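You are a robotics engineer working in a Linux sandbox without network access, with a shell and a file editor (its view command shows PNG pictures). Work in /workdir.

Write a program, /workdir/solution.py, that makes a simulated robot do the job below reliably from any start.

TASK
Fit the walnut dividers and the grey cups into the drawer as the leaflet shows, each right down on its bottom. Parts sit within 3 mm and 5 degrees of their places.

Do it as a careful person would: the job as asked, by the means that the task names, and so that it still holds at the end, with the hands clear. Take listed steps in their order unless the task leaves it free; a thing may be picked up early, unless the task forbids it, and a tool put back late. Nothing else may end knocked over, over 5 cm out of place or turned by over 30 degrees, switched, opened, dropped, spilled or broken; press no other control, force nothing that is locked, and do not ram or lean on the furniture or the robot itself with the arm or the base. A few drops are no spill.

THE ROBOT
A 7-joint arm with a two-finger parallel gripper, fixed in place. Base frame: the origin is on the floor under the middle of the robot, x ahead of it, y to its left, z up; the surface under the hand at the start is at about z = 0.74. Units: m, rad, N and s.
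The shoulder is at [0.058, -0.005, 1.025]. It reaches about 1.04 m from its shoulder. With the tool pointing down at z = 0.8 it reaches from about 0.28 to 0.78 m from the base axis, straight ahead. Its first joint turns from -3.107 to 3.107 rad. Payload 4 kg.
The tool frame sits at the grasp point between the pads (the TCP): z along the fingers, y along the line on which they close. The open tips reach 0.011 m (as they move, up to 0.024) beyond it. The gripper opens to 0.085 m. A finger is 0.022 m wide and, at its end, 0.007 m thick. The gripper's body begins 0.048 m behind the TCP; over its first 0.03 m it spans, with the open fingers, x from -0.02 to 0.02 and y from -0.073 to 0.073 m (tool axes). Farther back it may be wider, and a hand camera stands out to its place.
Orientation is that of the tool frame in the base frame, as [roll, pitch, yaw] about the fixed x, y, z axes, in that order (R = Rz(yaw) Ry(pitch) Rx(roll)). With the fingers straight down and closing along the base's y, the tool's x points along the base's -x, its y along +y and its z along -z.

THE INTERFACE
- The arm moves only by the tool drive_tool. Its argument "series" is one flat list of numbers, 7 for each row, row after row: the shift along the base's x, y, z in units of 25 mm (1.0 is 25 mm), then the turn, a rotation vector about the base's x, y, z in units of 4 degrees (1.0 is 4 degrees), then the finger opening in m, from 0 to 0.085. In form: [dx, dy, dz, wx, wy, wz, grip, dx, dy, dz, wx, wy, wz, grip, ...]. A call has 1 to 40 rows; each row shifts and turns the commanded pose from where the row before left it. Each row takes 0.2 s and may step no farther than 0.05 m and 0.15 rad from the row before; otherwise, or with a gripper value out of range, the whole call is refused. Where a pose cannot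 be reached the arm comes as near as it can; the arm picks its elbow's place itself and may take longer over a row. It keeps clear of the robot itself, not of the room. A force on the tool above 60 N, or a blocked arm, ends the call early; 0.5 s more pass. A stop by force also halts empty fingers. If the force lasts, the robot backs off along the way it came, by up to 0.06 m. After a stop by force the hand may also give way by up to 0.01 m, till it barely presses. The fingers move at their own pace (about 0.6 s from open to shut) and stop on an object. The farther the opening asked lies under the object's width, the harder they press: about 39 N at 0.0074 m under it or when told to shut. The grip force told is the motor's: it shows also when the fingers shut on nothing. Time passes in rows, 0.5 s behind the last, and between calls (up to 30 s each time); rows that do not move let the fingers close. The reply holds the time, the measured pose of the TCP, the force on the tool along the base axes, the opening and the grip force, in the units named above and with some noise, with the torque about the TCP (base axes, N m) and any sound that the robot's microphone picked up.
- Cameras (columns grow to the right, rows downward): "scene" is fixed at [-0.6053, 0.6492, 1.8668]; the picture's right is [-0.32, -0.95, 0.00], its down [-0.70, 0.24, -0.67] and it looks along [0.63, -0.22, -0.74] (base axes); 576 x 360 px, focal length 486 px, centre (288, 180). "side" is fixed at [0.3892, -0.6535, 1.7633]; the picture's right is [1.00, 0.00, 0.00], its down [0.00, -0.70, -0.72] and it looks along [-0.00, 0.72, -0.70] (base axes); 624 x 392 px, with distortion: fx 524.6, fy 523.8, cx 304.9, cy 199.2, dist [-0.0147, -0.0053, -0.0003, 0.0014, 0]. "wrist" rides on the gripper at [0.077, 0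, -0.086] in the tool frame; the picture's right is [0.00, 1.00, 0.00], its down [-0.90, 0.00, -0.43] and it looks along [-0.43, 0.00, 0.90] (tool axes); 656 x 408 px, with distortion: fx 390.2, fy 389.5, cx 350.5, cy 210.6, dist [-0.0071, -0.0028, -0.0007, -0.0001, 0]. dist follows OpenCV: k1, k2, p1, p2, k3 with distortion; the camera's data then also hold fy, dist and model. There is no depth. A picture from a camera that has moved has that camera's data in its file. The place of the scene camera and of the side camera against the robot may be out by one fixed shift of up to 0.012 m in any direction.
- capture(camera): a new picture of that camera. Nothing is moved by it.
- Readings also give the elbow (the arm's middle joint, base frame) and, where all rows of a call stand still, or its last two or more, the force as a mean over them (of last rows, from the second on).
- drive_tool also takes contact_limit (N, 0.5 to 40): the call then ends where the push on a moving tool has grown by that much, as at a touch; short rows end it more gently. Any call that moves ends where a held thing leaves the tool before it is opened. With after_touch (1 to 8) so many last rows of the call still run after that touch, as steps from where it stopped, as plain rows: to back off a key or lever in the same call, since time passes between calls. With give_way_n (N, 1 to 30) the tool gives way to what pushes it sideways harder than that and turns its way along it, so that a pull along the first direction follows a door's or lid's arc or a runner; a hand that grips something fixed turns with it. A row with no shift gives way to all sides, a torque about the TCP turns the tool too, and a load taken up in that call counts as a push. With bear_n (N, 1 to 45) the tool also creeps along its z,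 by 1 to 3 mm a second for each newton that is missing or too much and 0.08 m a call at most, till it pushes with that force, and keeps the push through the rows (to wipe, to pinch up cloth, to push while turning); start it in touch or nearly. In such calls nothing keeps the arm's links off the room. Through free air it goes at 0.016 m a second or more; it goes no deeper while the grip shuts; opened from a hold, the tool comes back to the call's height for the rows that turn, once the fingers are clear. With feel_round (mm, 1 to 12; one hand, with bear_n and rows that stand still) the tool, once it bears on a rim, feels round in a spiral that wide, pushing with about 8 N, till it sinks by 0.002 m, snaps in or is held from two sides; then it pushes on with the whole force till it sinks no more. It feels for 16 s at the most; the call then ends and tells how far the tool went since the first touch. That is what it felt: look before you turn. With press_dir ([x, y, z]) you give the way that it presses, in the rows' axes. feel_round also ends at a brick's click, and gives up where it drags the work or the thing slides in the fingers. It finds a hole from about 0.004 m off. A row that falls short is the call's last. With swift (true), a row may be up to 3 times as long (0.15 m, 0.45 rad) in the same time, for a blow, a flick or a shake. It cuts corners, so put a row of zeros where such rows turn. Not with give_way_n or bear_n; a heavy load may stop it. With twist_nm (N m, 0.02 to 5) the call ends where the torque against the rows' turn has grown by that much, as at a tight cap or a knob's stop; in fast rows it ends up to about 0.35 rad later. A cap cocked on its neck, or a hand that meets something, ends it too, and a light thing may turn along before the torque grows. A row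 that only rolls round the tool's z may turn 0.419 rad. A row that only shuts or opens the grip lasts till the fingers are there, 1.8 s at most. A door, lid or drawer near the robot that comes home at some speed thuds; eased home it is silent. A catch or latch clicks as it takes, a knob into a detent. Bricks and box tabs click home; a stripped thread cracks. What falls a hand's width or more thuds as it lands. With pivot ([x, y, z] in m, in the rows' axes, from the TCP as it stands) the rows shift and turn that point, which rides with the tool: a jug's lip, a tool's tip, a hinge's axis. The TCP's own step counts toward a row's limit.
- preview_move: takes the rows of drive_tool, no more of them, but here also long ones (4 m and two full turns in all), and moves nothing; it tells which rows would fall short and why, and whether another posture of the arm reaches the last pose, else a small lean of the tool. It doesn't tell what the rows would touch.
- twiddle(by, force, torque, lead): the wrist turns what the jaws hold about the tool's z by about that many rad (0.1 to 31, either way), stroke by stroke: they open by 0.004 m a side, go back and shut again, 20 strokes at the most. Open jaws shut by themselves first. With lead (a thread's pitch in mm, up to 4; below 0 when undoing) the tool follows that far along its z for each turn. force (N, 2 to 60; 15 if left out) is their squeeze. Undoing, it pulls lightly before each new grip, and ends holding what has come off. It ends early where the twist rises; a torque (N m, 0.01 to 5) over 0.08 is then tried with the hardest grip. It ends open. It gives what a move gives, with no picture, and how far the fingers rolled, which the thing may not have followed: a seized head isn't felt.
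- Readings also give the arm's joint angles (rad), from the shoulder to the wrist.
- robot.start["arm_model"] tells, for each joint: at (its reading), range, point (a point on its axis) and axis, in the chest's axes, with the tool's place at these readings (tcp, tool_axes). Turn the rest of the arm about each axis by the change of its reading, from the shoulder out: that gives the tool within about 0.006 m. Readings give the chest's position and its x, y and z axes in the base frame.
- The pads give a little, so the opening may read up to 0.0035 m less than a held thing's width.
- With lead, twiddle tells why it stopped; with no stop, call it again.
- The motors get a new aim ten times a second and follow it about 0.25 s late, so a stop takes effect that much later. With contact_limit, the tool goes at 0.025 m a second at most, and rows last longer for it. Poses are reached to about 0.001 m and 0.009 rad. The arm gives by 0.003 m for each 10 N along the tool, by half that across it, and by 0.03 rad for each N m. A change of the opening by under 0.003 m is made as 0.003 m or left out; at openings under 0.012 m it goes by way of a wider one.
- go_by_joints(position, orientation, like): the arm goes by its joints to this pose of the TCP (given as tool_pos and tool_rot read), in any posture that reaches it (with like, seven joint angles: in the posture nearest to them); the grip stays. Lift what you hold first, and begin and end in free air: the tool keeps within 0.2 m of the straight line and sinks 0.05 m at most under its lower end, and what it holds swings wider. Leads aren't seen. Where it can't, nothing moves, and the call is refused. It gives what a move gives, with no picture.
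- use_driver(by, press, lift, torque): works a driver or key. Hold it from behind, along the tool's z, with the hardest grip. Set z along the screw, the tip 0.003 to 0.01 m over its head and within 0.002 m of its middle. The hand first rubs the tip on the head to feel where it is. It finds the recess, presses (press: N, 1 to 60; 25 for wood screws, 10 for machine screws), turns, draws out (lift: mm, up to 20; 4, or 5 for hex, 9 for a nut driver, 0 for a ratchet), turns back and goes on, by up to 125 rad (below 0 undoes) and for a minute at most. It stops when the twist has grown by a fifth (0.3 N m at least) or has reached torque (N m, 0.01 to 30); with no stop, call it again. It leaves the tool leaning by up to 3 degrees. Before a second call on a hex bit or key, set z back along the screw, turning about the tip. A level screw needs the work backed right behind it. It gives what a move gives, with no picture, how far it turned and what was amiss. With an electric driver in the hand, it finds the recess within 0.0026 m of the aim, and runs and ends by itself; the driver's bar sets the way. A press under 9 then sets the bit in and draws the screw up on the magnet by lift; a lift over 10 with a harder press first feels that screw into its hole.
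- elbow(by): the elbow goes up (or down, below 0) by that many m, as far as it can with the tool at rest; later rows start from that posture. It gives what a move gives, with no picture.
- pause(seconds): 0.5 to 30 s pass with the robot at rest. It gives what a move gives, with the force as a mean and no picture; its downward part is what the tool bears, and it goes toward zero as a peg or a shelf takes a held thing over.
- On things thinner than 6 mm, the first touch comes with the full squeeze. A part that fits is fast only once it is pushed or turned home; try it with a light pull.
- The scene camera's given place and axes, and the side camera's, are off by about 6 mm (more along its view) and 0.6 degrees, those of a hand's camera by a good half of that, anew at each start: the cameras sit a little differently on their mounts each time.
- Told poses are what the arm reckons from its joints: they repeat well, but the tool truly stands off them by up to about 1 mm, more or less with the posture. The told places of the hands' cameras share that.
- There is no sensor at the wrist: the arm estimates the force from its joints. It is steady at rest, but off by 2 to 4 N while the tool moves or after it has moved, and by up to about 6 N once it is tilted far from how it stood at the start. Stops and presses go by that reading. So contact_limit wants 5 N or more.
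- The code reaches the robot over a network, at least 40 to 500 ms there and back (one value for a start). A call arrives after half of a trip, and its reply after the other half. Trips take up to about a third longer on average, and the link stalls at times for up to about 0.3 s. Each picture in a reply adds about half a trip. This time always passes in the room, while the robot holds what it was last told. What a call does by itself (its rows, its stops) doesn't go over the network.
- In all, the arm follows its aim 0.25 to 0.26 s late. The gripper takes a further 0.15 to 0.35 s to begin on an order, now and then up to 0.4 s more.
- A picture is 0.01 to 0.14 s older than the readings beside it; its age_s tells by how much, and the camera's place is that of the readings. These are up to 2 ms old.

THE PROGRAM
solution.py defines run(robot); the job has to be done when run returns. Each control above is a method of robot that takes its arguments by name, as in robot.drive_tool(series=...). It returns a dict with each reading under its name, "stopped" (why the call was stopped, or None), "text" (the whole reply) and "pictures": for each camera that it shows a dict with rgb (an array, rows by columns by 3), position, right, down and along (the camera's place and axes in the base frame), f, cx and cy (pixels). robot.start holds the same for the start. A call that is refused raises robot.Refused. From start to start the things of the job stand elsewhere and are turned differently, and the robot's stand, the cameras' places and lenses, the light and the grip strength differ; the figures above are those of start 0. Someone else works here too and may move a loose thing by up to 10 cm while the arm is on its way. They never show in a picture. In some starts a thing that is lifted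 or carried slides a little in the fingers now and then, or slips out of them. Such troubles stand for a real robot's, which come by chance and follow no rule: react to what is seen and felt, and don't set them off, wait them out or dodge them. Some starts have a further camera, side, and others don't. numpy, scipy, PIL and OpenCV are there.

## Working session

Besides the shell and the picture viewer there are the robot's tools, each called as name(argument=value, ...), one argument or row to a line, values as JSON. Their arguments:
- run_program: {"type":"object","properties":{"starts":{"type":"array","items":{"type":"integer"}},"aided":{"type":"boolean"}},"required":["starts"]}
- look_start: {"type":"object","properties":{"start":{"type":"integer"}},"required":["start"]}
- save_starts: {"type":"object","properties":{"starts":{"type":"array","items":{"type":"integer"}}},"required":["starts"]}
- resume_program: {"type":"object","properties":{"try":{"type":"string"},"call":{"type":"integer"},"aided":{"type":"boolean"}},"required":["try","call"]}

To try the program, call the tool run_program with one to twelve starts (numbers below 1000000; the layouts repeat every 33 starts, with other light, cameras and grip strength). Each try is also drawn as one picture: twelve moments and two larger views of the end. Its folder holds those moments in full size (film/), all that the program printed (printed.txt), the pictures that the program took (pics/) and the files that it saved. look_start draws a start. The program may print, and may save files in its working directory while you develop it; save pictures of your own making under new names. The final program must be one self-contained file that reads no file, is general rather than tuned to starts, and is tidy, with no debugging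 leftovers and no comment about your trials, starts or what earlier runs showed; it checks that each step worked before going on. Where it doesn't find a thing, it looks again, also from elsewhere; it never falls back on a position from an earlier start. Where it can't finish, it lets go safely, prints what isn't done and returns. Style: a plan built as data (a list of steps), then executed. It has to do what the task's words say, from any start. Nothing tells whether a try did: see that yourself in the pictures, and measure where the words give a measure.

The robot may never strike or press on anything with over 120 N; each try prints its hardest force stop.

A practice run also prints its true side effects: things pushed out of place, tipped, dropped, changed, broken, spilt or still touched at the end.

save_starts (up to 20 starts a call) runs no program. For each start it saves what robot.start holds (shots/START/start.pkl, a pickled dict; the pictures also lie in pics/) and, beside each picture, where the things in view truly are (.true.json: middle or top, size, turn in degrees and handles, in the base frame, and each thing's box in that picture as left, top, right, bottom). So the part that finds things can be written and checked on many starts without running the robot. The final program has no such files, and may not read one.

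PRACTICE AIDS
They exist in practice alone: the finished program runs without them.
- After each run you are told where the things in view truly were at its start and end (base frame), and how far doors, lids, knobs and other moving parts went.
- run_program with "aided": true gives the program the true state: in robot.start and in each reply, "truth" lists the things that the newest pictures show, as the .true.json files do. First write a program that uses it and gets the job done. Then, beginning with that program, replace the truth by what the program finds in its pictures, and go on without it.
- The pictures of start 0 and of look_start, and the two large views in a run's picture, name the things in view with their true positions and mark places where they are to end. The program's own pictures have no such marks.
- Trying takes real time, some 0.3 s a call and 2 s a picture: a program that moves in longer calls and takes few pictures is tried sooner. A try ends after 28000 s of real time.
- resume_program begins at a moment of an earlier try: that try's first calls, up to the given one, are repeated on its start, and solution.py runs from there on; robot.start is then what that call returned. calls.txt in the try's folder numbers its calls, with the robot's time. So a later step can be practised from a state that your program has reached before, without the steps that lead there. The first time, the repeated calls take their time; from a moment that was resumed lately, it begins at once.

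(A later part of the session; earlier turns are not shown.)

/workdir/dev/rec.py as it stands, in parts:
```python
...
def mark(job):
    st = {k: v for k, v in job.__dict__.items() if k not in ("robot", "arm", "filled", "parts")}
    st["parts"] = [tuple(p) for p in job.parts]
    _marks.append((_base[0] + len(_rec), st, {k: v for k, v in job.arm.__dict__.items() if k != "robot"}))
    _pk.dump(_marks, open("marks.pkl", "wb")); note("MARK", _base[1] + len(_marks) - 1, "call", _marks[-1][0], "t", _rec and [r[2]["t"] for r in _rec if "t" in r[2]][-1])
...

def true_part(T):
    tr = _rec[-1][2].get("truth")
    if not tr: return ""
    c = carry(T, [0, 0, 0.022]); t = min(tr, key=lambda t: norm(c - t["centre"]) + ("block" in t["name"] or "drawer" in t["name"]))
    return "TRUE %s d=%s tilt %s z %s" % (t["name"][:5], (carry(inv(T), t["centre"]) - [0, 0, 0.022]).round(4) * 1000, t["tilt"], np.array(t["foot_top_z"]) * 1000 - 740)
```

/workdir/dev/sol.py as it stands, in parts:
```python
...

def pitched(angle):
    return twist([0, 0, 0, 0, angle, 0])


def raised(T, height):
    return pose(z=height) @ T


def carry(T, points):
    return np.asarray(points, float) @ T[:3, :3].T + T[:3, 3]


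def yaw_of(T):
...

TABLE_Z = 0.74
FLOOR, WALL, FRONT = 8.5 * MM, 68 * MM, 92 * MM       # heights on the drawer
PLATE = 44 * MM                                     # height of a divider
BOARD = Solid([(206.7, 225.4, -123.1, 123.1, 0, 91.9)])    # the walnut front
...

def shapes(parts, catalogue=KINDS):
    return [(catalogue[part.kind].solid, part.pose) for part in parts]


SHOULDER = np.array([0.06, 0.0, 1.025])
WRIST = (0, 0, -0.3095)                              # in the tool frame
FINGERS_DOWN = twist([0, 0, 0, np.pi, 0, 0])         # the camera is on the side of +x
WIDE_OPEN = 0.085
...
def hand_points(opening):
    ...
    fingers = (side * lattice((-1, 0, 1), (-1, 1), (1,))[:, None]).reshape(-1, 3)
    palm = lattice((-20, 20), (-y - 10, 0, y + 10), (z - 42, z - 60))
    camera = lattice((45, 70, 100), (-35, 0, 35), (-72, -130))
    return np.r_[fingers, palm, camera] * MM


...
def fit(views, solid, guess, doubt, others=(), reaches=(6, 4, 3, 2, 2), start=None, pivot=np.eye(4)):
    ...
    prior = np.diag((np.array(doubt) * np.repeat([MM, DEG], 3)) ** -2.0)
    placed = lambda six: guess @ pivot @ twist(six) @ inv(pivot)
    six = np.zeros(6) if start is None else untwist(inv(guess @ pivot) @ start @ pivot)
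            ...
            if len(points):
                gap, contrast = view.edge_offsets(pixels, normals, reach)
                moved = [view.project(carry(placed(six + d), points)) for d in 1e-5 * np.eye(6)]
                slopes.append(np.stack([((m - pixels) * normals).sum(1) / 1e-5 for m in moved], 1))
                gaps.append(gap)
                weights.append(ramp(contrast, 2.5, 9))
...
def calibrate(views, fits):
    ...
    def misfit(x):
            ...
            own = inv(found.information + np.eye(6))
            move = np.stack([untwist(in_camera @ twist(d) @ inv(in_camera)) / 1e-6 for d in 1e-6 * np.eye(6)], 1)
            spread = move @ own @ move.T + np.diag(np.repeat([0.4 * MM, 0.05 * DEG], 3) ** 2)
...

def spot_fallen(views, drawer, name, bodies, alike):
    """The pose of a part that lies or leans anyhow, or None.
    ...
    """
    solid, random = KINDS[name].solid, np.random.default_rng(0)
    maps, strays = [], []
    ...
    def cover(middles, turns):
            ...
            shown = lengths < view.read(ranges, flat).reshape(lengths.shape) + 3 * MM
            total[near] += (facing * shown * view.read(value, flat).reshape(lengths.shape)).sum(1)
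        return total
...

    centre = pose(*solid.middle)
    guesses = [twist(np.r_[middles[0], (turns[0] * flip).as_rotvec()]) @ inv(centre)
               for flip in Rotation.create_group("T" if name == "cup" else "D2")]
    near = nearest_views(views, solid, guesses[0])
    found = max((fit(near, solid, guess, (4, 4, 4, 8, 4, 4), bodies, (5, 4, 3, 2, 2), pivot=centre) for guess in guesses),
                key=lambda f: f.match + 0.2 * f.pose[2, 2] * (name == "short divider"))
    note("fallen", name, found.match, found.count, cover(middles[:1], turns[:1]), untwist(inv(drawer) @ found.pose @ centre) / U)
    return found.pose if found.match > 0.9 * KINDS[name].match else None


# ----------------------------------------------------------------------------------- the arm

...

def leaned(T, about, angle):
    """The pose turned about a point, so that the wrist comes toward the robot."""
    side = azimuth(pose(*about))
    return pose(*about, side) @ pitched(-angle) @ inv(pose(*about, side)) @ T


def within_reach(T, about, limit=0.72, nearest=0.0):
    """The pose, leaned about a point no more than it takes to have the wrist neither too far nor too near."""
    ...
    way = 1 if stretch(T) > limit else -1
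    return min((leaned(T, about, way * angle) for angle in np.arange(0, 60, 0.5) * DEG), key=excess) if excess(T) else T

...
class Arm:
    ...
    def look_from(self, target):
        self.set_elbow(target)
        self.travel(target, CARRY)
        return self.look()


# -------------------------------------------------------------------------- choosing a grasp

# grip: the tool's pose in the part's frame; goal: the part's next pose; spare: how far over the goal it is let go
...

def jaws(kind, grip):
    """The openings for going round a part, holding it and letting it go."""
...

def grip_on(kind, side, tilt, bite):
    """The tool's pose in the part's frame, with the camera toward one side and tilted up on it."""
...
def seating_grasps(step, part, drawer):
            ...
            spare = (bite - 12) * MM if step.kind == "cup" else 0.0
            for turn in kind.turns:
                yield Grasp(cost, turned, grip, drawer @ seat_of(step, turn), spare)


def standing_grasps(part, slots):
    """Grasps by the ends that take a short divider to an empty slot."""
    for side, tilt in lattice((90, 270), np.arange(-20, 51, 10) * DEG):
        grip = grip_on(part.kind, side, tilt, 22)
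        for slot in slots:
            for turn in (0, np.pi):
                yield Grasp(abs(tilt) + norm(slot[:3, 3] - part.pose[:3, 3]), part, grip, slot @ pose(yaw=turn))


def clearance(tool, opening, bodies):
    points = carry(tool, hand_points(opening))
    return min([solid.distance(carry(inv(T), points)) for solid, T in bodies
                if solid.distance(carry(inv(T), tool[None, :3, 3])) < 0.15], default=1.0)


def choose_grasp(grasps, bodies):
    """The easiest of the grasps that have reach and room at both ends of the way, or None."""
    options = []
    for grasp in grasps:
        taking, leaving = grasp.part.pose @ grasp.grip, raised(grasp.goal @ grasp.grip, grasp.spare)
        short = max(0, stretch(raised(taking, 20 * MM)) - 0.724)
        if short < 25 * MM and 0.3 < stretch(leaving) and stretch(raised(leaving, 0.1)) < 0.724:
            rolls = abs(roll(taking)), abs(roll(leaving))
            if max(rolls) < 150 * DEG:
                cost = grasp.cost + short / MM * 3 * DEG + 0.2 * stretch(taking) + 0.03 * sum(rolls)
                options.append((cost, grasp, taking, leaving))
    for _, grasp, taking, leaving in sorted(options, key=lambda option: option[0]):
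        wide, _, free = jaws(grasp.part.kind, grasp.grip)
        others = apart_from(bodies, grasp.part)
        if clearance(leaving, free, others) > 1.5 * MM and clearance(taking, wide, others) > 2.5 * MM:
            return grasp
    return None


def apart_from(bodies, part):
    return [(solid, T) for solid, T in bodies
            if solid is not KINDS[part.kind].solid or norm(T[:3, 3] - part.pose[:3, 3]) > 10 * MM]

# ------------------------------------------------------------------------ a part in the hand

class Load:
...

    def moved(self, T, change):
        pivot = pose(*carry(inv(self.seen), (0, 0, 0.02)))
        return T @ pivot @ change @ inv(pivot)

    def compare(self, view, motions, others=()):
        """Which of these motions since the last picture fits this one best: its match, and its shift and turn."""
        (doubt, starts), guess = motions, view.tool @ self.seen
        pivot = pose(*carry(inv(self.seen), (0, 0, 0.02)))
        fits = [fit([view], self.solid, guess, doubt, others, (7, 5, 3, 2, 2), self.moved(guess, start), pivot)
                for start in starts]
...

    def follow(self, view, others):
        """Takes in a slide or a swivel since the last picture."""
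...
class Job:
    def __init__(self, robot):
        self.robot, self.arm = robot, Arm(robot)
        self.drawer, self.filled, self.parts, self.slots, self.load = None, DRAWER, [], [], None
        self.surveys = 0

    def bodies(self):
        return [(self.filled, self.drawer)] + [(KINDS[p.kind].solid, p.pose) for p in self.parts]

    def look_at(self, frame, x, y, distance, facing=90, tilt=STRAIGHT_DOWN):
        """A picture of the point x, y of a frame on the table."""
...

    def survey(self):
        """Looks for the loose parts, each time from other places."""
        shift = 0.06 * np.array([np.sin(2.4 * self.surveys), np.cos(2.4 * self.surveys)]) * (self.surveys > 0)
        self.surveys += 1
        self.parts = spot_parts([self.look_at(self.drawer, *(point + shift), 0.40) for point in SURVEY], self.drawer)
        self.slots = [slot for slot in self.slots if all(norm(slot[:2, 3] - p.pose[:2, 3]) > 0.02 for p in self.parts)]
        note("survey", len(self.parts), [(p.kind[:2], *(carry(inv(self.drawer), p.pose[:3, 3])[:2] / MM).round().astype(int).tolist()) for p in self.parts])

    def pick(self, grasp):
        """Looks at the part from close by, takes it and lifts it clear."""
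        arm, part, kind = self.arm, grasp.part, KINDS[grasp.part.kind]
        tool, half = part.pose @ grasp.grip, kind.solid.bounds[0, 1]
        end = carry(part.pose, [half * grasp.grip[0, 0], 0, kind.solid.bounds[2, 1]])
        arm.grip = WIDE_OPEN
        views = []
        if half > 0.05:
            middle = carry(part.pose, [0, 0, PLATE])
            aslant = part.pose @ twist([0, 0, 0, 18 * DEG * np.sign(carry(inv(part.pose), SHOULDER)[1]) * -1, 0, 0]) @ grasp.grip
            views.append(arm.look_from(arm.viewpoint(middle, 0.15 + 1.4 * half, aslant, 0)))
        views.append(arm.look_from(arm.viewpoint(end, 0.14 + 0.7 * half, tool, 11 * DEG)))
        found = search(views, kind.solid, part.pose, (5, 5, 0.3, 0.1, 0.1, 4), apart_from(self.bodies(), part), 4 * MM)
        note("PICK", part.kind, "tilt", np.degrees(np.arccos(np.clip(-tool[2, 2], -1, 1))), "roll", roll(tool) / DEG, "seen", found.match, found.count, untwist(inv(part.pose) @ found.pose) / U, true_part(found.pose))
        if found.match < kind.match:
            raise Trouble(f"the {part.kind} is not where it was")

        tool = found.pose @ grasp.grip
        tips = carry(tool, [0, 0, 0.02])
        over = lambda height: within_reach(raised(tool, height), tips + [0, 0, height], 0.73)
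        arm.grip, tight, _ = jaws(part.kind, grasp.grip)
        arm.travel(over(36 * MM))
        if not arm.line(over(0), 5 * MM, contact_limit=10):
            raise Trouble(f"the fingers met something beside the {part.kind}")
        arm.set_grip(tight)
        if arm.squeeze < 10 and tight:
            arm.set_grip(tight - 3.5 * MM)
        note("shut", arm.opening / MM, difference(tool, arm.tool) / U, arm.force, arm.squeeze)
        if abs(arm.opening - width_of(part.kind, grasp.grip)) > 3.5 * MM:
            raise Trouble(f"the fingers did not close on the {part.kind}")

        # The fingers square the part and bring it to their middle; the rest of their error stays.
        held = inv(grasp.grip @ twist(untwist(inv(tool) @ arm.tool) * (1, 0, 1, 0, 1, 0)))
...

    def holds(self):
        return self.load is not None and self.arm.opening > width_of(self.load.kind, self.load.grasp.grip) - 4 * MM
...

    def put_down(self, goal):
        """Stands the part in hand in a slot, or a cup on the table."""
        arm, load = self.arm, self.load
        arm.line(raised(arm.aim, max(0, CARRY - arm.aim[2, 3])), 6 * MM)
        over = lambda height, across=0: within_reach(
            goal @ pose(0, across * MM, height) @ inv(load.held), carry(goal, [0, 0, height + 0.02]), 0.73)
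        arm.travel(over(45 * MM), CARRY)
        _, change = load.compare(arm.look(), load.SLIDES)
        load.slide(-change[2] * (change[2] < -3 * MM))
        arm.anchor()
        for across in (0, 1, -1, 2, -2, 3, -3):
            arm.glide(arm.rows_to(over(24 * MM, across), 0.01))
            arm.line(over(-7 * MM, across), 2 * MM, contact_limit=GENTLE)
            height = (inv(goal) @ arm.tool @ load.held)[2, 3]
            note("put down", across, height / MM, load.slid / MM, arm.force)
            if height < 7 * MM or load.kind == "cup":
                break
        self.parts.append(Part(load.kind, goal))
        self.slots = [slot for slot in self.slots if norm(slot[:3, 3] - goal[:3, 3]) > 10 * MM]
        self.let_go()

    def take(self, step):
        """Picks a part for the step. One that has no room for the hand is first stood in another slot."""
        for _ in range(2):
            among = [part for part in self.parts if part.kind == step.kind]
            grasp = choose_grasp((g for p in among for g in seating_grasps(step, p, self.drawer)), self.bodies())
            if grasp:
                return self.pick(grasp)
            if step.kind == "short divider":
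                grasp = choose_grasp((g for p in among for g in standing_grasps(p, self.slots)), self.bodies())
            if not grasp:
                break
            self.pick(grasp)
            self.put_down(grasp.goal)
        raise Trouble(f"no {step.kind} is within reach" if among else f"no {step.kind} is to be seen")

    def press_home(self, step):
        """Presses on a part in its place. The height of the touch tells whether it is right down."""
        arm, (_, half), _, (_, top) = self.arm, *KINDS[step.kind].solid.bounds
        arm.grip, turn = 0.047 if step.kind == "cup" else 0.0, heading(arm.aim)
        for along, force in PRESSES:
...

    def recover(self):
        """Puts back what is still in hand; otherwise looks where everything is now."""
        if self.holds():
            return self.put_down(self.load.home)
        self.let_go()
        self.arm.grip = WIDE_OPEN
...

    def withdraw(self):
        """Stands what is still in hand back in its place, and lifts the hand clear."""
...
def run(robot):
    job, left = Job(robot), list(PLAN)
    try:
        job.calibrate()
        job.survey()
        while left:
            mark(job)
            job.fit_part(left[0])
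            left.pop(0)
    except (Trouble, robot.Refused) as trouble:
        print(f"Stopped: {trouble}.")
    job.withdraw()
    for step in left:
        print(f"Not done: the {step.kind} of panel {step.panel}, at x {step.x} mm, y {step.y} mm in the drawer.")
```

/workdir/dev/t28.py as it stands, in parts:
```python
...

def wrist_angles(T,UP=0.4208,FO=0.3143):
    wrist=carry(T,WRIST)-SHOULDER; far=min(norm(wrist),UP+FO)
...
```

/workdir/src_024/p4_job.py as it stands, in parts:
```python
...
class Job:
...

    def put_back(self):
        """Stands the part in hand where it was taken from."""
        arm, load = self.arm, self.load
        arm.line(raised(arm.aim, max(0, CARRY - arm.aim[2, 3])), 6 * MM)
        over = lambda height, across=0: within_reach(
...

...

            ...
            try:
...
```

View /workdir/v/show.png

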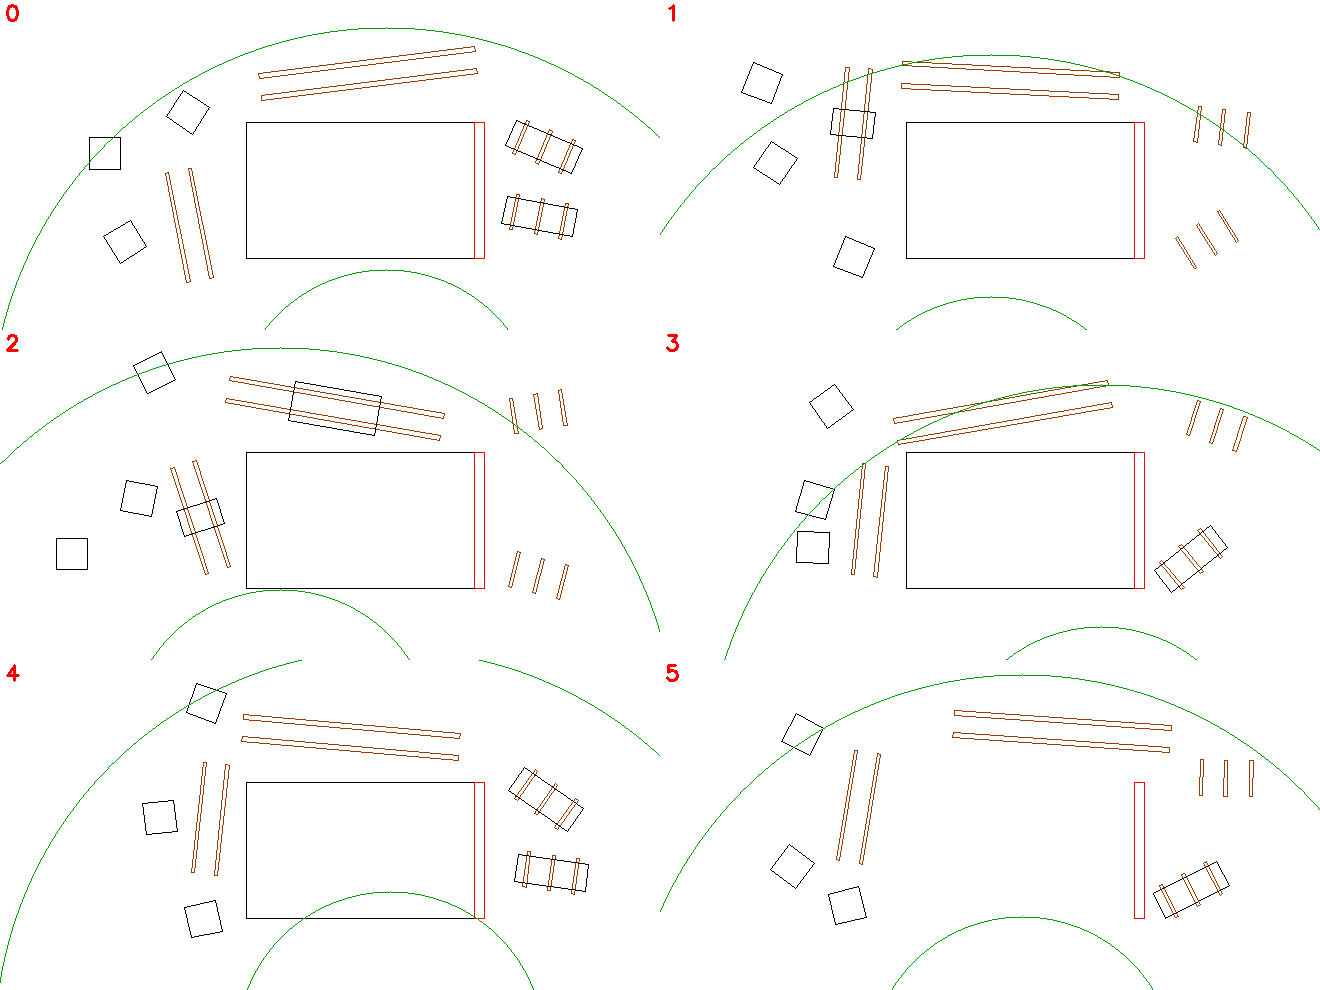

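```bash
cd /workdir; cp -r src src_028; cd dev; cat > e1.py <<'E'
from ed import *
sub('p1',
('''TABLE_Z = 0.74
''','''TABLE_Z = 0.74
TABLE = Solid([(-900, 900, -600, 600, -40, 0)])
'''),
('''def pitched(angle):
    return twist([0, 0, 0, 0, angle, 0])
''','''def pitched(angle):
    return twist([0, 0, 0, 0, angle, 0])


def rolled(angle):
    return twist([0, 0, 0, angle, 0, 0])


def about(pivot, change):
    """The motion that is this change in the pivot's frame."""
    return pivot @ change @ inv(pivot)
'''),
('FINGERS_DOWN = twist([0, 0, 0, np.pi, 0, 0])         #','FINGERS_DOWN = rolled(np.pi)                         #'),
('''WRIST = (0, 0, -0.3095) ''','''UPPER_ARM, FOREARM = 0.421, 0.314
WRIST = (0, 0, -0.3095) '''),
('''    palm = lattice((-20, 20), (-y - 10, 0, y + 10), (z - 42, z - 60))
    camera = lattice((45, 70, 100), (-35, 0, 35), (-72, -130))
    return np.r_[fingers, palm, camera] * MM''','''    palm = lattice((-20, 20), (-y - 10, 0, y + 10), (z - 42, z - 60))
    body = lattice((-38, 38), (-22, 0, 22), np.arange(-330, -80, 15))
    camera = np.r_[lattice(np.arange(45, 101, 11), np.linspace(-35, 35, 7), [-72]), lattice([100], (-35, 0, 35), (-100, -130))]
    return np.r_[fingers, palm, body, camera] * MM'''),
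('''def shapes(parts, catalogue=KINDS):
    return [(catalogue[part.kind].solid, part.pose) for part in parts]
''','''def shapes(parts, catalogue=KINDS):
    return [(catalogue[part.kind].solid, part.pose) for part in parts]


def gap(points, bodies):
    return min(solid.distance(carry(inv(T), points)) for solid, T in bodies)
'''))
sub('p2',
('placed = lambda six: guess @ pivot @ twist(six) @ inv(pivot)','placed = lambda six: guess @ about(pivot, twist(six))'),
('''                gap, contrast = view.edge_offsets''','''                offsets, contrast = view.edge_offsets'''),
('gaps.append(gap)','gaps.append(offsets)'),
('untwist(in_camera @ twist(d) @ inv(in_camera))','untwist(about(in_camera, twist(d)))'))
between('p2','def spot_fallen(','    solid, random',
'''def spot_fallen(views, drawer, name, bodies, alike, hint=None):
    """The fit of a part that lies or leans anyhow, or None.

    Its silhouette has to cover the pixels of its colour that the bodies of like colour leave unexplained.
    """
''')
sub('p2',
('''            total[near] += (facing * shown''','''            if name == "cup":                       # only its upright sides are darker than the table
                facing *= 1 - abs(normals[near, :, 2])
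            total[near] += (facing * shown'''))
between('p2','    centre = pose(*solid.middle)\n    guesses',None,
'''    centre = pose(*solid.middle)
    guesses = [twist(np.r_[middles[0], (turns[0] * flip).as_rotvec()]) @ pose(along) @ inv(centre)
               for flip in Rotation.create_group("T" if name == "cup" else "D2")
               for along in ((0, -0.01, 0.01, -0.02, 0.02) if name == "long divider" else [0])]
    near = nearest_views(views, solid, guesses[0])
    fits = [fit(near, solid, guess, (4, 4, 4, 8, 4, 4), bodies, (7, 5, 3, 2), pivot=centre)
            for guess in guesses + [hint] * (hint is not None)]
    found = fit(near, solid, max(fits, key=lambda f: f.match).pose, (4, 4, 4, 8, 4, 4), bodies, (3, 2, 2), pivot=centre)
    note("fallen", name, found.match, found.count, cover(middles[:1], turns[:1]), untwist(inv(drawer) @ found.pose @ centre) / U)
    return found
''')
sub('p3',
('''def leaned(T, about, angle):
    """The pose turned about a point, so that the wrist comes toward the robot."""
    side = azimuth(pose(*about))
    return pose(*about, side) @ pitched(-angle) @ inv(pose(*about, side)) @ T


def within_reach(T, about, limit=0.72, nearest=0.0):''','''def wrist_angles(T):
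    """About what the last two joints read at this pose, with the elbow straight up."""
    wrist, far = carry(T, WRIST), min(stretch(T), UPPER_ARM + FOREARM - MM)
    dip = np.arccos((FOREARM ** 2 + far ** 2 - UPPER_ARM ** 2) / (2 * FOREARM * far))
    forearm = pose(yaw=azimuth(pose(*wrist))) @ pitched(dip + np.arccos((wrist[2] - SHOULDER[2]) / stretch(T)))
    x, y, z = (inv(forearm) @ T)[2, :3]
    return np.arccos(z), roll(T) + wrap(np.arctan2(y, x) - roll(T))


def leaned(T, point, angle):
    """The pose turned about a point, so that the wrist comes toward the robot."""
    return about(pose(*point, azimuth(pose(*point))), pitched(-angle)) @ T


def within_reach(T, point, limit=0.72, nearest=0.0):'''),
('leaned(T, about, way * angle)','leaned(T, point, way * angle)'),
('''        self.travel(target, CARRY)
        return self.look()''','''        try:
            self.travel(target, CARRY)
        except Trouble:
            if not self.short:
                raise
        return self.look()'''))

between('p4','def jaws(kind, grip):','def grip_on(','''def jaws(part, grip):
    """The openings for going round a part, holding it and letting it go."""
    width = width_of(part.kind, grip)
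    if width < 0.02:
        scooping = abs((part.pose @ grip)[2, 1]) > 0.9
        return 40 * MM if scooping else width + 8 * MM, 0.0, width + 8 * MM
    return width + 14 * MM, width - (3 if part.kind == "cup" else 8) * MM, width + 6 * MM


def descent(across):
    """The steepest way down for fingers that close along this line."""
    way = across * across[2] - (0, 0, 1)
    return way / norm(way)


def clearance(tool, opening, bodies):
    """The room round the hand. Its tips may come very near to what is under them."""
    return gap(carry(raised(tool, 2 * MM), hand_points(opening)), bodies)


def apart_from(bodies, part):
    return [(solid, T) for solid, T in bodies
            if solid is not KINDS[part.kind].solid or norm(T[:3, 3] - part.pose[:3, 3]) > 10 * MM]


''')
between('p4','''            for turn in kind.turns:
                yield Grasp(cost, turned''','# ------------------------------------------------------------------------ a part in the hand','''            for turn in kind.turns:
                seat = drawer @ seat_of(step, turn)
                if stretch(raised(seat @ grip, spare + 0.1)) < 0.724:
                    yield Grasp(cost, turned, grip, seat, spare)


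def loose_grips(part, bodies):
    """Cost and grip for the ways to take a part from above, however it lies, each as deep as there is room for."""
    solid, others = KINDS[part.kind].solid, apart_from(bodies, part)
    for axis, side in lattice((0, 1) if part.kind == "cup" else (0, 1, 2), (1, -1)):
        across, width = side * part.pose[:3, axis], solid.size[axis]
        if width > 0.07 or abs(across[2]) > 0.75:
            continue
        down, top = descent(across), np.eye(4)
        inset = 1 / max(2 * abs(down @ part.pose[:3, :3]) / solid.size)
        top[:3] = np.c_[np.cross(across, down), across, down, carry(part.pose, solid.middle) - inset * down]
        for tilt, along in lattice(np.arange(-50, 71, 5) * DEG, (0, -12 * MM, 12 * MM)):
            for depth in np.array([24, 18, 14, 11, 9, 8, 7, 6, 5, 4]) * MM:
                tips = top @ pose(along, 0, depth - 11 * MM * abs(np.sin(tilt))) @ pitched(tilt)
                tool = tips @ pose(z=-tip_reach(width))
                grip = inv(part.pose) @ tool
                if min(clearance(tool, jaws(part, grip)[0], bodies), clearance(tool, width, others)) > 2.5 * MM:
                    yield 2 * abs(across[2]) + abs(along) / 0.03 + 6 * MM / depth, part, grip
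                    break


def on_the_front(kind, y):
    """A divider's pose in the drawer's frame when it lies flat on the walnut front, its top edge jutting inward."""
    return pose(BOARD.bounds[0, 0] + 4 * MM + PLATE / 2, y, FRONT + KINDS[kind].solid.size[1] / 2, -np.pi / 2) @ rolled(np.pi / 2)


def scooping_grips(part, drawer):
    """Grips by the faces on a divider that lies on the front. The lower finger tips it up as they shut."""
    off = inv(drawer @ on_the_front(part.kind, 0)) @ part.pose
    if off[2, 2] > 0.99 and norm(off[1:3, 3]) < 5 * MM:
        tipped = part._replace(pose=about(drawer @ pose(BOARD.bounds[0, 1], 0, FRONT), pitched(22 * DEG)) @ part.pose)
        for side, tilt in lattice((0, 180), (0, 20 * DEG, 40 * DEG)):
            yield tilt, tipped, grip_on(part.kind, side, tilt, 17)


def righting_grasps(part, places, drawer, bodies):
    """Grasps that stand a part up in one of the places, or else lay a divider on the front for a better grip."""
    solid, others = KINDS[part.kind].solid, apart_from(bodies, part)
    rim = solid.edge_points(np.full(len(solid.edges), 12))[0]
    turns = [pose(yaw=turn * DEG) for turn in {180, *KINDS[part.kind].turns}]
    if part.kind == "short divider":
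        turns += [turn @ about(pose(*solid.middle), rolled(np.pi)) for turn in turns]
    goals = [(0.0, place) for place in places]
    if part.kind != "cup" and carry(part.pose, solid.middle)[2] < TABLE_Z + FRONT:
        goals += [(4 - 5 * y, drawer @ on_the_front(part.kind, y)) for y in (0.04, 0, -0.04)]
    goals = [(cost, goal @ turn) for cost, goal in goals for turn in turns
             if gap(carry(raised(goal, 3 * MM), rim), others) > 0.3 * MM]

    def stoop(tool):
        """The cost of the tool's lean. The wrist keeps clear of the robot, and over what has been looked at."""
        wrist = carry(tool, WRIST)
        x, y, _ = carry(inv(drawer), wrist)
        allowed = norm((wrist - SHOULDER)[:2]) > 0.27 and WORK_AREA[0, 0] < x < WORK_AREA[1, 0] and y < WORK_AREA[1, 1]
        return 2 + 2 * tool[2, 2] if allowed and tool[2, 2] < -0.3 else np.inf

    for cost, taken, grip in [*loose_grips(part, bodies), *scooping_grips(part, drawer)]:
        for extra, goal in goals:
            if abs((goal @ grip)[2, 1]) < 0.1:
                yield Grasp(cost + extra + stoop(taken.pose @ grip) + stoop(goal @ grip), taken, grip, goal)


def strain(tool):
    """The cost of a pose to the arm. It may lean a little to make up for a lack of reach."""
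    short = max(0, stretch(raised(tool, 20 * MM)) - 0.724)
    if short > 25 * MM or stretch(tool) < 0.3:
        return np.inf
    bend, spin = wrist_angles(tool)
    turn = max(abs(spin), abs(roll(tool)))
    if bend > 110 * DEG or turn > 165 * DEG:
        return np.inf
    return short / MM * 3 * DEG + 0.03 * turn + 5 * max(0, turn - 150 * DEG)


def choose_grasp(grasps, bodies):
    """The easiest of the grasps that have reach and room at both ends of the way, or None."""
    options = []
    for grasp in grasps:
        taking, leaving = grasp.part.pose @ grasp.grip, raised(grasp.goal @ grasp.grip, grasp.spare)
        cost = grasp.cost + strain(taking) + strain(leaving) + 0.2 * stretch(taking)
        if cost < np.inf:
            options.append((cost, grasp, taking, leaving))
    for _, grasp, taking, leaving in sorted(options, key=lambda option: option[0]):
        wide, _, free = jaws(grasp.part, grasp.grip)
        others = apart_from(bodies, grasp.part)
        if clearance(leaving, free, others) > 1.5 * MM and clearance(taking, wide, others) > 2.5 * MM:
            return grasp
    return None


''')
E
python3 e1.py && python3 build.py && sed -i 's/^def wrist_angles/def wrist_angles_old/' t28.py && python3 t28.py
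```

```text
[-0.35  0.27 -0.26  1.95  0.09  0.93  1.62] (np.float64(0.923639825628949), np.float64(1.7062863079434893)) 1.71
[-0.67  0.51  0.03  1.1  -0.21  1.31  0.72] (np.float64(1.3096534574074195), np.float64(0.708434637855194)) 0.58
[0.56 0.3  0.05 1.45 0.2  1.16 0.82] (np.float64(1.1650716144590552), np.float64(0.8012034154724121)) 0.99
[ 0.53  0.77  0.02  1.16 -0.01  1.22 -0.62] (np.float64(1.2175891538395216), np.float64(-0.629638598713429)) -0.63
[-0.1   0.2  -0.14  1.83 -0.25  0.92  0.02] (np.float64(0.9217689762549889), np.float64(0.051095346671770514)) -0.26
[-0.58  0.51 -0.01  1.88  0.01  0.75  0.58] (np.float64(0.7454704305371974), np.float64(0.5847245215700152)) 0.59
[ 0.69  0.72 -0.43  1.67  0.37  0.85  0.45] (np.float64(0.8029887333562948), np.float64(0.7612867400909771)) 0.76
[-0.26  0.56  0.12  1.54 -0.07  1.03  0.84] (np.float64(1.0305913526627137), np.float64(0.7781941247465531)) 0.78
[ 0.15  0.12 -0.06  1.53  0.05  1.41 -0.21] (np.float64(1.412970786861724), np.float64(-0.20666502499201034)) -0.16
[-1.1   0.27  0.26  1.46 -0.36  1.36  1.41] (np.float64(1.340308525817386), np.float64(1.3396615237893532)) 1.09
```

```bash
cd /workdir/dev; cat > e2.py <<'E'
from ed import *
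sub('p4',
('''    goals = [(0.0, place) for place in places]
    if part.kind != "cup" and carry(part.pose, solid.middle)[2] < TABLE_Z + FRONT:
''','''    goals, scoops = [(0.0, place) for place in places], list(scooping_grips(part, drawer))
    if part.kind != "cup" and not scoops:
'''),
('[*loose_grips(part, bodies), *scooping_grips(part, drawer)]','[*loose_grips(part, bodies), *scoops]'),
('''    def moved(self, T, change):
        pivot = pose(*carry(inv(self.seen), (0, 0, 0.02)))
        return T @ pivot @ change @ inv(pivot)
''','''    def tips(self):
        return pose(*carry(inv(self.seen), (0, 0, 0.02)))

    def moved(self, T, change):
        return T @ about(self.tips(), change)
'''),
('''        (doubt, starts), guess = motions, view.tool @ self.seen
        pivot = pose(*carry(inv(self.seen), (0, 0, 0.02)))
''','''        (doubt, starts), guess, pivot = motions, view.tool @ self.seen, self.tips()
'''),
('''    def follow(self, view, others):''','''    def settle(self, view):
        """Takes in how the part has moved since a grasp of any sort."""
        _, across, ahead = self.grasp.grip[:3, :3].T
        if width_of(self.kind, self.grasp.grip) < 0.02 and ahead[2] < -0.5:
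            depth = -self.compare(view, self.SLIDES)[1][2]
            return self.slide(depth * (depth > 3 * MM))
        starts = [twist(np.r_[ahead * depth * MM, across * angle * DEG]) for depth, angle in lattice((0, 6, 12), (0, -10, 10))]
        match, change = self.compare(view, ((3, 3, 3, 5, 5, 5), starts))
        note("   settle", match, change / U)
        if match > 0.6:
            self.held = self.seen = self.moved(self.seen, twist(change))

    def follow(self, view, others):'''),
('''        self.drawer, self.filled, self.parts, self.slots, self.load = None, DRAWER, [], [], None
        self.surveys = 0

    def bodies(self):
        return [(self.filled, self.drawer)] + [(KINDS[p.kind].solid, p.pose) for p in self.parts]
''','''        self.drawer, self.filled, self.done = None, DRAWER, []
        self.parts, self.blocks, self.stands = [], [], []       # what stands on the table, and where the cups stood
        self.load = self.fallen = self.doubted = None
        self.surveys = 0

    def bodies(self):
        loose = self.parts + [self.fallen] * (self.fallen is not None)
        return [(self.filled, self.drawer), (TABLE, self.drawer)] + shapes(loose) + shapes(self.blocks, BLOCKS)

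    def places_for(self, kind):
        """Where a part of this kind can stand."""
        return self.stands if kind == "cup" else [
            block.pose @ slot for block in self.blocks for slot in BLOCKS[block.kind].slots
            if KINDS[block.kind].solid.size[1] == KINDS[kind].solid.size[1]]
'''))
between('p4','    def survey(self):','    def holds(self):','''    def survey(self):
        """Looks for the parts that stand on the table, each time from other places."""
        shift = 0.06 * np.array([np.sin(2.4 * self.surveys), np.cos(2.4 * self.surveys)]) * (self.surveys > 0)
        self.surveys += 1
        views = [self.look_at(self.drawer, *(point + shift), 0.40) for point in SURVEY]
        self.parts = spot_parts(views, self.drawer)
        self.blocks = spot_blocks(views, self.drawer, self.parts)
        self.stands = self.stands or [part.pose for part in self.parts if part.kind == "cup"]
        if self.doubted:
            self.forget(self.doubted)
        self.doubted = None
        note("survey", len(self.parts), len(self.blocks), [(p.kind[:2], *(carry(inv(self.drawer), p.pose[:3, 3])[:2] / MM).round().astype(int).tolist()) for p in self.parts])
        return views

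    def forget(self, part):
        self.parts = [p for p in self.parts if p.kind != part.kind or norm(difference(p.pose, part.pose)[:2]) > 0.015]

    def spot_fallen(self, views, kind, hint=None):
        self.fallen = None
        known = self.parts + [Part(step.kind, self.drawer @ seat_of(step)) for step in self.done]
        alike = shapes(part for part in known if (part.kind == "cup") == (kind == "cup")) + [(BOARD, self.drawer)]
        found = spot_fallen(views, self.drawer, kind, self.bodies(), alike, hint)
        self.fallen = found and Part(kind, found.pose)
        return found

    def locate_fallen(self):
        """Looks at the fallen part from three sides, and again if it was not where these looks were aimed."""
        kind, solid = self.fallen.kind, KINDS[self.fallen.kind].solid
        self.arm.grip = WIDE_OPEN
        for _ in range(3):
            middle, views = carry(self.fallen.pose, solid.middle), []
            for aside, ahead in np.array([(-20, 12), (20, 12), (0, -20)]) * DEG:
                like = self.drawer @ rolled(ahead) @ pitched(aside) @ pose(yaw=np.pi / 2) @ pitched(-STRAIGHT_DOWN)
                views.append(self.arm.look_from(self.arm.viewpoint(middle, 0.23 + solid.size[0] / 2, like @ FINGERS_DOWN, 4 * DEG)))
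            found = self.spot_fallen(views, kind, self.fallen.pose)
            if not found:
                break
            note("LOCATED", kind, found.match, true_part(found.pose, solid.middle))
            if found.match > KINDS[kind].match and norm(carry(found.pose, solid.middle) - middle) < 0.04:
                return
        self.fallen = None
        raise Trouble(f"the fallen {kind} cannot be made out")

    def sight(self, grasp):
        """Looks at a standing part from close by. Gives the grasp on the part as it stands now."""
        arm, part, kind = self.arm, grasp.part, KINDS[grasp.part.kind]
        tool, half = part.pose @ grasp.grip, kind.solid.bounds[0, 1]
        end = carry(part.pose, [half * grasp.grip[0, 0], 0, kind.solid.bounds[2, 1]])
        arm.grip = WIDE_OPEN
        views = []
        if half > 0.05:
            aslant = part.pose @ rolled(-18 * DEG * np.sign(carry(inv(part.pose), SHOULDER)[1])) @ grasp.grip
            views.append(arm.look_from(arm.viewpoint(carry(part.pose, [0, 0, PLATE]), 0.15 + 1.4 * half, aslant, 0)))
        views.append(arm.look_from(arm.viewpoint(end, 0.14 + 0.7 * half, tool, 11 * DEG)))
        found = search(views, kind.solid, part.pose, (5, 5, 0.3, 0.1, 0.1, 4), apart_from(self.bodies(), part), 4 * MM)
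        note("PICK", part.kind, "tilt", np.degrees(np.arccos(np.clip(-tool[2, 2], -1, 1))), "roll", roll(tool) / DEG, "seen", found.match, found.count, untwist(inv(part.pose) @ found.pose) / U, true_part(found.pose))
        if found.match < kind.match:
            self.doubted = part
            raise Trouble(f"the {part.kind} does not stand as it seemed to")
        return grasp._replace(part=part._replace(pose=found.pose))

    def pick(self, grasp, height=0.0):
        """Comes to a part at this height, takes it and lifts it clear."""
        arm, part = self.arm, grasp.part
        tool = part.pose @ grasp.grip
        off = lambda shift: within_reach(pose(*shift) @ tool, carry(tool, [0, 0, 0.02]) + shift, 0.73)
        arm.grip, tight, _ = jaws(part, grasp.grip)
        arm.travel(off(-36 * MM * descent(tool[:3, 1])), height)
        if not arm.line(off(np.zeros(3)), 5 * MM, contact_limit=10) and norm(difference(tool, arm.tool)[:3]) > 2 * MM:
            raise Trouble(f"the fingers met something beside the {part.kind}")
        arm.set_grip(tight)
        if arm.squeeze < 10 and tight:
            arm.set_grip(tight - 3.5 * MM)
        note("shut", arm.opening / MM, difference(tool, arm.tool) / U, arm.force, arm.squeeze)
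        if abs(arm.opening - width_of(part.kind, grasp.grip)) > 3.5 * MM:
            raise Trouble(f"the fingers did not close on the {part.kind}")

        # The fingers square the part and bring it to their middle; the rest of their error stays.
        held = inv(grasp.grip @ twist(untwist(inv(tool) @ arm.tool) * (1, 0, 1, 0, 1, 0)))
        home = arm.tool @ held
        self.load = Load(grasp, held, levelled(home, home[2, 3]) if part.pose[2, 2] > 0.999 else home)
        self.forget(part)
        if not arm.drive([off(np.array([0, 0, rise * MM])) for rise in (2, 5, 10, 16, 24, 36, 50, 60)]):
            raise Trouble(f"the {part.kind} did not come up: {arm.stopped}")

''')
between('p4','    def put_down(self, goal):','    def press_home(','''    def put_down(self, goal):
        """Stands the part in hand in a slot or on the table, or lays it down."""
        arm, load, upright = self.arm, self.load, abs(goal[2, 2]) > 0.999

        def over(height, across=0):
            place = raised(goal @ pose(y=across * MM), height)
            return within_reach(place @ inv(load.held), carry(place, load.solid.middle), 0.73)

        arm.travel(over(45 * MM), CARRY + load.half * abs((arm.tool @ load.held)[2, 0]))
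        load.settle(arm.look())
        arm.anchor()
        for across in (0, 1, -1, 2, -2, 3, -3) if upright and load.kind != "cup" else [0]:
            arm.glide(arm.rows_to(over(24 * MM, across), 0.01))
            arm.line(over(-7 * MM, across), 2 * MM, contact_limit=GENTLE)
            height = (arm.tool @ load.held - goal)[2, 3]
            note("put down", across, height / MM, load.slid / MM, arm.force)
            if height < 7 * MM:
                break
        if not upright:
            self.fallen = Part(load.kind, goal)
        else:
            self.parts.append(Part(load.kind, goal if goal[2, 2] > 0 else goal @ about(pose(*load.solid.middle), rolled(np.pi))))
        self.let_go()

    def stand_up(self):
        """Brings the fallen part upright, move by move, for as long as there is a way."""
        for _ in range(3):
            self.locate_fallen()
            bodies = self.bodies()
            grasp = choose_grasp(righting_grasps(self.fallen, self.places_for(self.fallen.kind), self.drawer, bodies), bodies)
            note("RIGHT", grasp and (grasp.cost, width_of(grasp.part.kind, grasp.grip) / MM, (grasp.part.pose @ grasp.grip)[:3, 2], (grasp.goal @ grasp.grip)[:3, 2], carry(inv(self.drawer), grasp.goal[:3, 3]) / MM))
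            if not grasp:
                return
            self.pick(grasp, CARRY)
            self.fallen = None
            self.put_down(grasp.goal)
            if not self.fallen:
                return

    def take(self, step):
        """Picks a part for the step. One that has fallen, or has no room for the hand, is first stood up elsewhere."""
        if self.fallen:
            self.stand_up()
        for _ in range(2):
            among, bodies = [part for part in self.parts if part.kind == step.kind], self.bodies()
            grasp = choose_grasp((g for p in among for g in seating_grasps(step, p, self.drawer)), bodies)
            if grasp:
                return self.pick(self.sight(grasp))
            places = self.places_for(step.kind)
            grasp = choose_grasp((g for p in among for g in righting_grasps(p, places, self.drawer, bodies)
                                  if g.goal[2, 2] > 0.999 and norm(g.goal - g.part.pose, axis=0)[3] > 0.02), bodies)
            if not grasp:
                break
            self.pick(self.sight(grasp))
            self.put_down(grasp.goal)
        raise Trouble(f"no {step.kind} is within reach" if among or self.fallen else f"no {step.kind} is to be seen")

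''')
between('p4','    def recover(self):','    def withdraw(','''    def put_back(self):
        self.arm.line(raised(self.arm.aim, np.clip(CARRY - self.arm.aim[2, 3], 0, 0.08)), 6 * MM)
        self.put_down(self.load.home)

    def recover(self, kind):
        """Puts back what is still in hand; otherwise looks where everything is now."""
        if self.holds():
            return self.put_back()
        self.let_go()
        self.arm.grip, self.fallen = WIDE_OPEN, None
        views = [self.find_drawer()[0]] + self.survey()
        if sum(one.kind == kind for one in self.parts + self.done) < sum(step.kind == kind for step in PLAN):
            self.spot_fallen(views, kind)

    def fit_part(self, step):
        for attempt in range(8):
            try:
                if attempt:
                    self.recover(step.kind)
                self.take(step)
                Insertion(self, step).run()
                self.let_go()
                self.press_home(step)
            except (Trouble, self.robot.Refused) as trouble:
                note("TROUBLE", str(trouble)[:100])
                continue
            self.filled = self.filled.joined(KINDS[step.kind].solid, seat_of(step))
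            self.done.append(step)
            return
        raise Trouble(f"the {step.kind} could not be fitted")

''')
sub('p4',('''            if self.holds():
                self.put_down(self.load.home)
        with''','''            if self.holds():
                self.put_back()
        with'''),
('''    job, left = Job(robot), list(PLAN)
''','''    job = Job(robot)
'''),
('''        while left:
            mark(job)
            job.fit_part(left[0])
            left.pop(0)
''','''        for step in PLAN:
            mark(job)
            job.fit_part(step)
'''),
('for step in left:','for step in PLAN[len(job.done):]:'))
sub('/workdir/dev/rec.py',
('''not in ("robot", "arm", "filled", "parts")}
    st["parts"] = [tuple(p) for p in job.parts]
''','''not in ("robot", "arm", "filled", "parts", "blocks", "done", "load", "fallen", "doubted")}
    st["parts"] = [tuple(p) for p in job.parts]; st["blocks"] = [tuple(p) for p in job.blocks]; st["done"] = len(job.done); st["fallen"] = job.fallen and tuple(job.fallen)
'''),
('def true_part(T):','def true_part(T, m=(0, 0, 0.022)):'),
('carry(T, [0, 0, 0.022]); t','carry(T, m); t'),
('''(carry(inv(T), t["centre"]) - [0, 0, 0.022]).round(4) * 1000, t["tilt"],''','''(carry(inv(T), t["centre"]) - m).round(4) * 1000, "%s/%.0f" % (t["tilt"], np.degrees(np.arccos(np.clip(T[2, 2], -1, 1)))),'''))
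E
python3 e2.py && python3 build.py && cat t7.py
```

```text
from common import *
import sol,time,sys
from sol import *
NAME={'long divider':'long divider','notched crossbar':'crossbar','short divider':'short divider','square cup':'cup'}
def layout(s):
    tr=truth(s); d=[t for t in tr if 'grooved' in t['name']]
    D=pose(*d[0]['centre'][:2],.74,d[0]['yaw']*DEG)@pose(-.0095) if d else spot_drawer([View(load(s)['pictures']['scene'])])
    return D,[Part(NAME[t['name']],pose(*t['centre'][:2],t['foot_top_z'][0],(t['yaw']+(90 if t['size'][0]<.01 else 0))*DEG)) for t in tr if t['name'] in NAME]
if __name__=='__main__':
  for s in list(map(int,sys.argv[1:])) or list(range(33))+[56,89]:
    D,parts=layout(s); filled=DRAWER; out=[]; t0=time.time(); n=len(parts); slots=[]
    for st in PLAN:
        among=[p for p in parts if p.kind==st.kind]; bodies=[(filled,D)]+[(KINDS[p.kind].solid,p.pose) for p in parts]
        if not among: out.append('--'); continue
        g=choose_grasp((g for p in among for g in seating_grasps(st,p,D)),bodies); tag=''
        if not g and st.kind=='short divider': g=choose_grasp((g for p in among for g in standing_grasps(p,slots)),bodies); tag='END'
        if g:
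            parts=[p for p in parts if norm(p.pose[:3,3]-g.part.pose[:3,3])>MM]; tool=g.part.pose@g.grip
            if st.kind[:2] in('cr','sh'): slots.append(g.part.pose)
            b=KINDS[st.kind].solid.bounds[2,1]/MM-(carry(g.grip,[0,0,tip_reach(width_of(st.kind,g.grip))])[2]/MM-11*abs(tool[2,0])); dist=DRAWER.distance(carry(inv(D)@g.part.pose,[[0,0,.04]]))/MM
            out.append(tag+('b%d(%d):'%(round(b),dist) if b<23.5 else '')+'%d%s'%(round(np.degrees(np.arcsin(tool[2,0]))),'*' if stretch(raised(tool,.02))>.724 else ''))
        else: out.append('XX%d'%(DRAWER.distance(carry(inv(D)@among[0].pose,[[0,0,.04]]))/MM))
        filled=filled.joined(KINDS[st.kind].solid,seat_of(st))
    print(s,n,' '.join(out),'%.1f'%(time.time()-t0))
```

```bash
cd /workdir/dev; cat > e3.py <<'E'
from ed import *
between('p4','    def places_for(self, kind):','    def look_at(','''    def grasp_for_seating(self, step, parts, bodies):
        return choose_grasp((grasp for part in parts for grasp in seating_grasps(step, part, self.drawer)), bodies)

    def grasp_for_righting(self, step, part):
        """A grasp that brings the part to a place from which it can be seated, or at least onto the front."""
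        bodies, thickness = self.bodies(), KINDS[part.kind].solid.size[1]
        places = self.stands if part.kind == "cup" else [
            block.pose @ slot for block in self.blocks for slot in BLOCKS[block.kind].slots
            if KINDS[block.kind].solid.size[1] == thickness]
        places = [T for T in places if self.grasp_for_seating(step, [Part(part.kind, T)], apart_from(bodies, part))]
        grasp = choose_grasp(righting_grasps(part, places, self.drawer, bodies), bodies)
        note("RIGHT", len(places), grasp and (grasp.cost, width_of(grasp.part.kind, grasp.grip) / MM, (grasp.part.pose @ grasp.grip)[:3, 2], (grasp.goal @ grasp.grip)[:3, 2], carry(inv(self.drawer), grasp.goal[:3, 3]) / MM))
        return grasp

''')
between('p4','    def stand_up(self):','    def press_home(','''    def stand_up(self, step):
        """Makes a move toward standing the fallen part up. Tells whether there was a way."""
        self.locate_fallen()
        grasp = self.grasp_for_righting(step, self.fallen)
        if grasp:
            self.pick(grasp, CARRY)
            self.fallen = None
            self.put_down(grasp.goal)
        return grasp is not None

    def take(self, step):
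        """Picks a part for the step. One that has fallen, or has no room for the hand, is first stood up elsewhere."""
        for _ in range(5):
            if self.fallen and self.stand_up(step):
                continue
            among = [part for part in self.parts if part.kind == step.kind]
            grasp = self.grasp_for_seating(step, among, self.bodies())
            if grasp:
                return self.pick(self.sight(grasp))
            grasp = next(filter(None, (self.grasp_for_righting(step, part) for part in among)), None)
            if not grasp:
                break
            self.pick(self.sight(grasp))
            self.put_down(grasp.goal)
        raise Trouble(f"no {step.kind} can be taken")

''')
E
python3 e3.py && python3 build.py && cat > t7.py <<'E'
from common import *
import sol,time,sys
from sol import *
sol.note=lambda *a:None
NAME={'long divider':'long divider','notched crossbar':'crossbar','short divider':'short divider','square cup':'cup'}
def layout(s):
    tr=truth(s); d=[t for t in tr if 'grooved' in t['name']]
    D=pose(*d[0]['centre'][:2],.74,d[0]['yaw']*DEG)@pose(-.0095) if d else spot_drawer([View(load(s)['pictures']['scene'])])
    parts=[Part(NAME[t['name']],pose(*t['centre'][:2],t['foot_top_z'][0],(t['yaw']+(90 if t['size'][0]<.01 else 0))*DEG)) for t in tr if t['name'] in NAME]
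    blocks=[]
    for k in BLOCKS:
        ps=[p for p in parts if p.kind==k]
        while ps:
            g=[p for p in ps if abs(wrap(yaw_of(p.pose)-yaw_of(ps[0].pose),np.pi))<.02 and abs(carry(inv(ps[0].pose),p.pose[:3,3])[0])<.01]
            blocks.append(Part(k,pose(*np.mean([p.pose[:2,3] for p in g],0),.74,yaw_of(g[0].pose)))); ps=[p for p in ps if not any(p is q for q in g)]
    job=Job.__new__(Job); job.drawer=D; job.filled=DRAWER; job.parts=parts; job.blocks=blocks; job.fallen=None; job.stands=[p.pose for p in parts if p.kind=='cup']
    return job
if __name__=='__main__':
  for s in list(map(int,sys.argv[1:])) or list(range(33)):
    job=layout(s); D=job.drawer; out=[]; t0=time.time(); n=len(job.parts),len(job.blocks)
    for st in PLAN:
        among=[p for p in job.parts if p.kind==st.kind]
        if not among: out.append('--'); continue
        g=job.grasp_for_seating(st,among,job.bodies()); tag=''
        if not g: g=next(filter(None,(job.grasp_for_righting(st,p) for p in among)),None); tag='END%d%s:'%(width_of(st.kind,g.grip)/MM,'F' if abs(g.goal[2,2])<.5 else '') if g else ''
        if g:
            job.forget(g.part); tool=g.part.pose@g.grip
            b=KINDS[st.kind].solid.bounds[2,1]/MM-(carry(g.grip,[0,0,tip_reach(width_of(st.kind,g.grip))])[2]/MM-11*abs(tool[2,0]))
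            out.append(tag+('b%d:'%round(b) if b<23.5 else '')+'%d%s'%(round(np.degrees(np.arcsin(tool[2,0]))),'*' if stretch(raised(tool,.02))>.724 else ''))
        else: out.append('XX')
        job.filled=job.filled.joined(KINDS[st.kind].solid,seat_of(st))
    print(s,n,' '.join(out),'%.1f'%(time.time()-t0))
E
time python3 t7.py
```

```text
0 (13, 4) 0 0 0 0 0 0 0 0 0 0 0 0 0 10.8
1 (13, 4) 0 0 0 0 0 0 0 0 2 6 0 0 16 10.0
2 (13, 4) 0 0 0 0 0 0 0 4 12 22* 0 0 0 10.3
3 (13, 4) 0 0 0 0 0 0 0 0 0 0 0 4 22 9.7
4 (13, 4) 0 0 0 0 0 0 0 0 0 0 0 0 0 10.5
5 (13, 4) 0 0 0 0 0 0 0 0 0 b18:4 0 0 4 10.5
6 (13, 4) 0 0 0 0 0 0 0 0 0 0 0 0 10* 10.5
7 (13, 4) 0 0 0 0 0 0 2 8 10 12 0 0 0 10.6
8 (13, 4) 0 0 0 0 0 0 0 0 0 4 0 0 0 10.7
9 (13, 4) 0 0 0 0 0 0 -2 0 0 0 0 0 0 10.9
10 (13, 4) 0 0 0 0 0 0 0 0 0 0 0 8 38 10.0
11 (13, 4) 0 0 0 0 0 0 0 0 0 0 0 0 20 10.7
12 (13, 4) 0 0 0 0 0 0 0 0 0 0 0 0 16 10.4
13 (13, 4) 0 0 0 0 0 0 0 0 0 0 0 0 0 10.8
14 (13, 4) 0 0 0 0 0 0 0 0 0 0 0 0 12 9.9
15 (13, 4) 0 0 0 0 0 0 0 0 0 0 0 0 30 9.5
16 (13, 4) 0 0 0 0 0 0 0 0 0 b13:0 2 22 32 9.1
17 (13, 4) 0 0 0 0 0 0 0 0 0 0 0 12 32 9.6
18 (13, 4) 0 0 0 0 0 0 0 0 0 0 0 0 2 10.1
19 (13, 4) 0 10* 0 0 0 0 0 0 0 0 0 4 28 9.1
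20 (13, 4) 0 0 0 0 0 0 0 0 0 0 0 0 6 9.8
21 (13, 4) 0 0 0 0 0 0 0 0 0 b18:0 0 0 38* 9.5
22 (13, 4) 0 0 0 0 0 0 0 0 0 b18:0 0 16 18 9.9
23 (13, 4) 0 0 0 0 0 0 0 0 -10 END64:-15 0 4 20 25.7
24 (13, 4) 0 0 0 0 0 0 0 0 0 0 0 0 16 10.2
25 (13, 4) 0 0 0 0 0 0 0 0 0 0 0 0 14 10.3
26 (13, 4) 0 0 0 0 0 0 0 0 0 0 0 0 10 10.2
27 (13, 4) 0 0 0 0 0 0 0 0 0 b13:0 0 0 0 10.5
28 (13, 4) 0 0 0 0 0 0 0 0 0* 2 0 0 20 9.6
29 (13, 4) 0 0 0 0 0 0 0 0 0 0 4 18 36 9.6
30 (13, 4) 0 0 0 0 0 0 0 0 0 b9:0 0 0 14 10.3
31 (13, 4) 0 0 0 0 0 0 -2 0 0 b18:4 0 0 0 10.1
32 (13, 4) 0 14* 0 0 0 0 0 0 0 0 0 14 28 8.8
real	5m52.625s
user	5m45.745s
sys	0m0.302s
```

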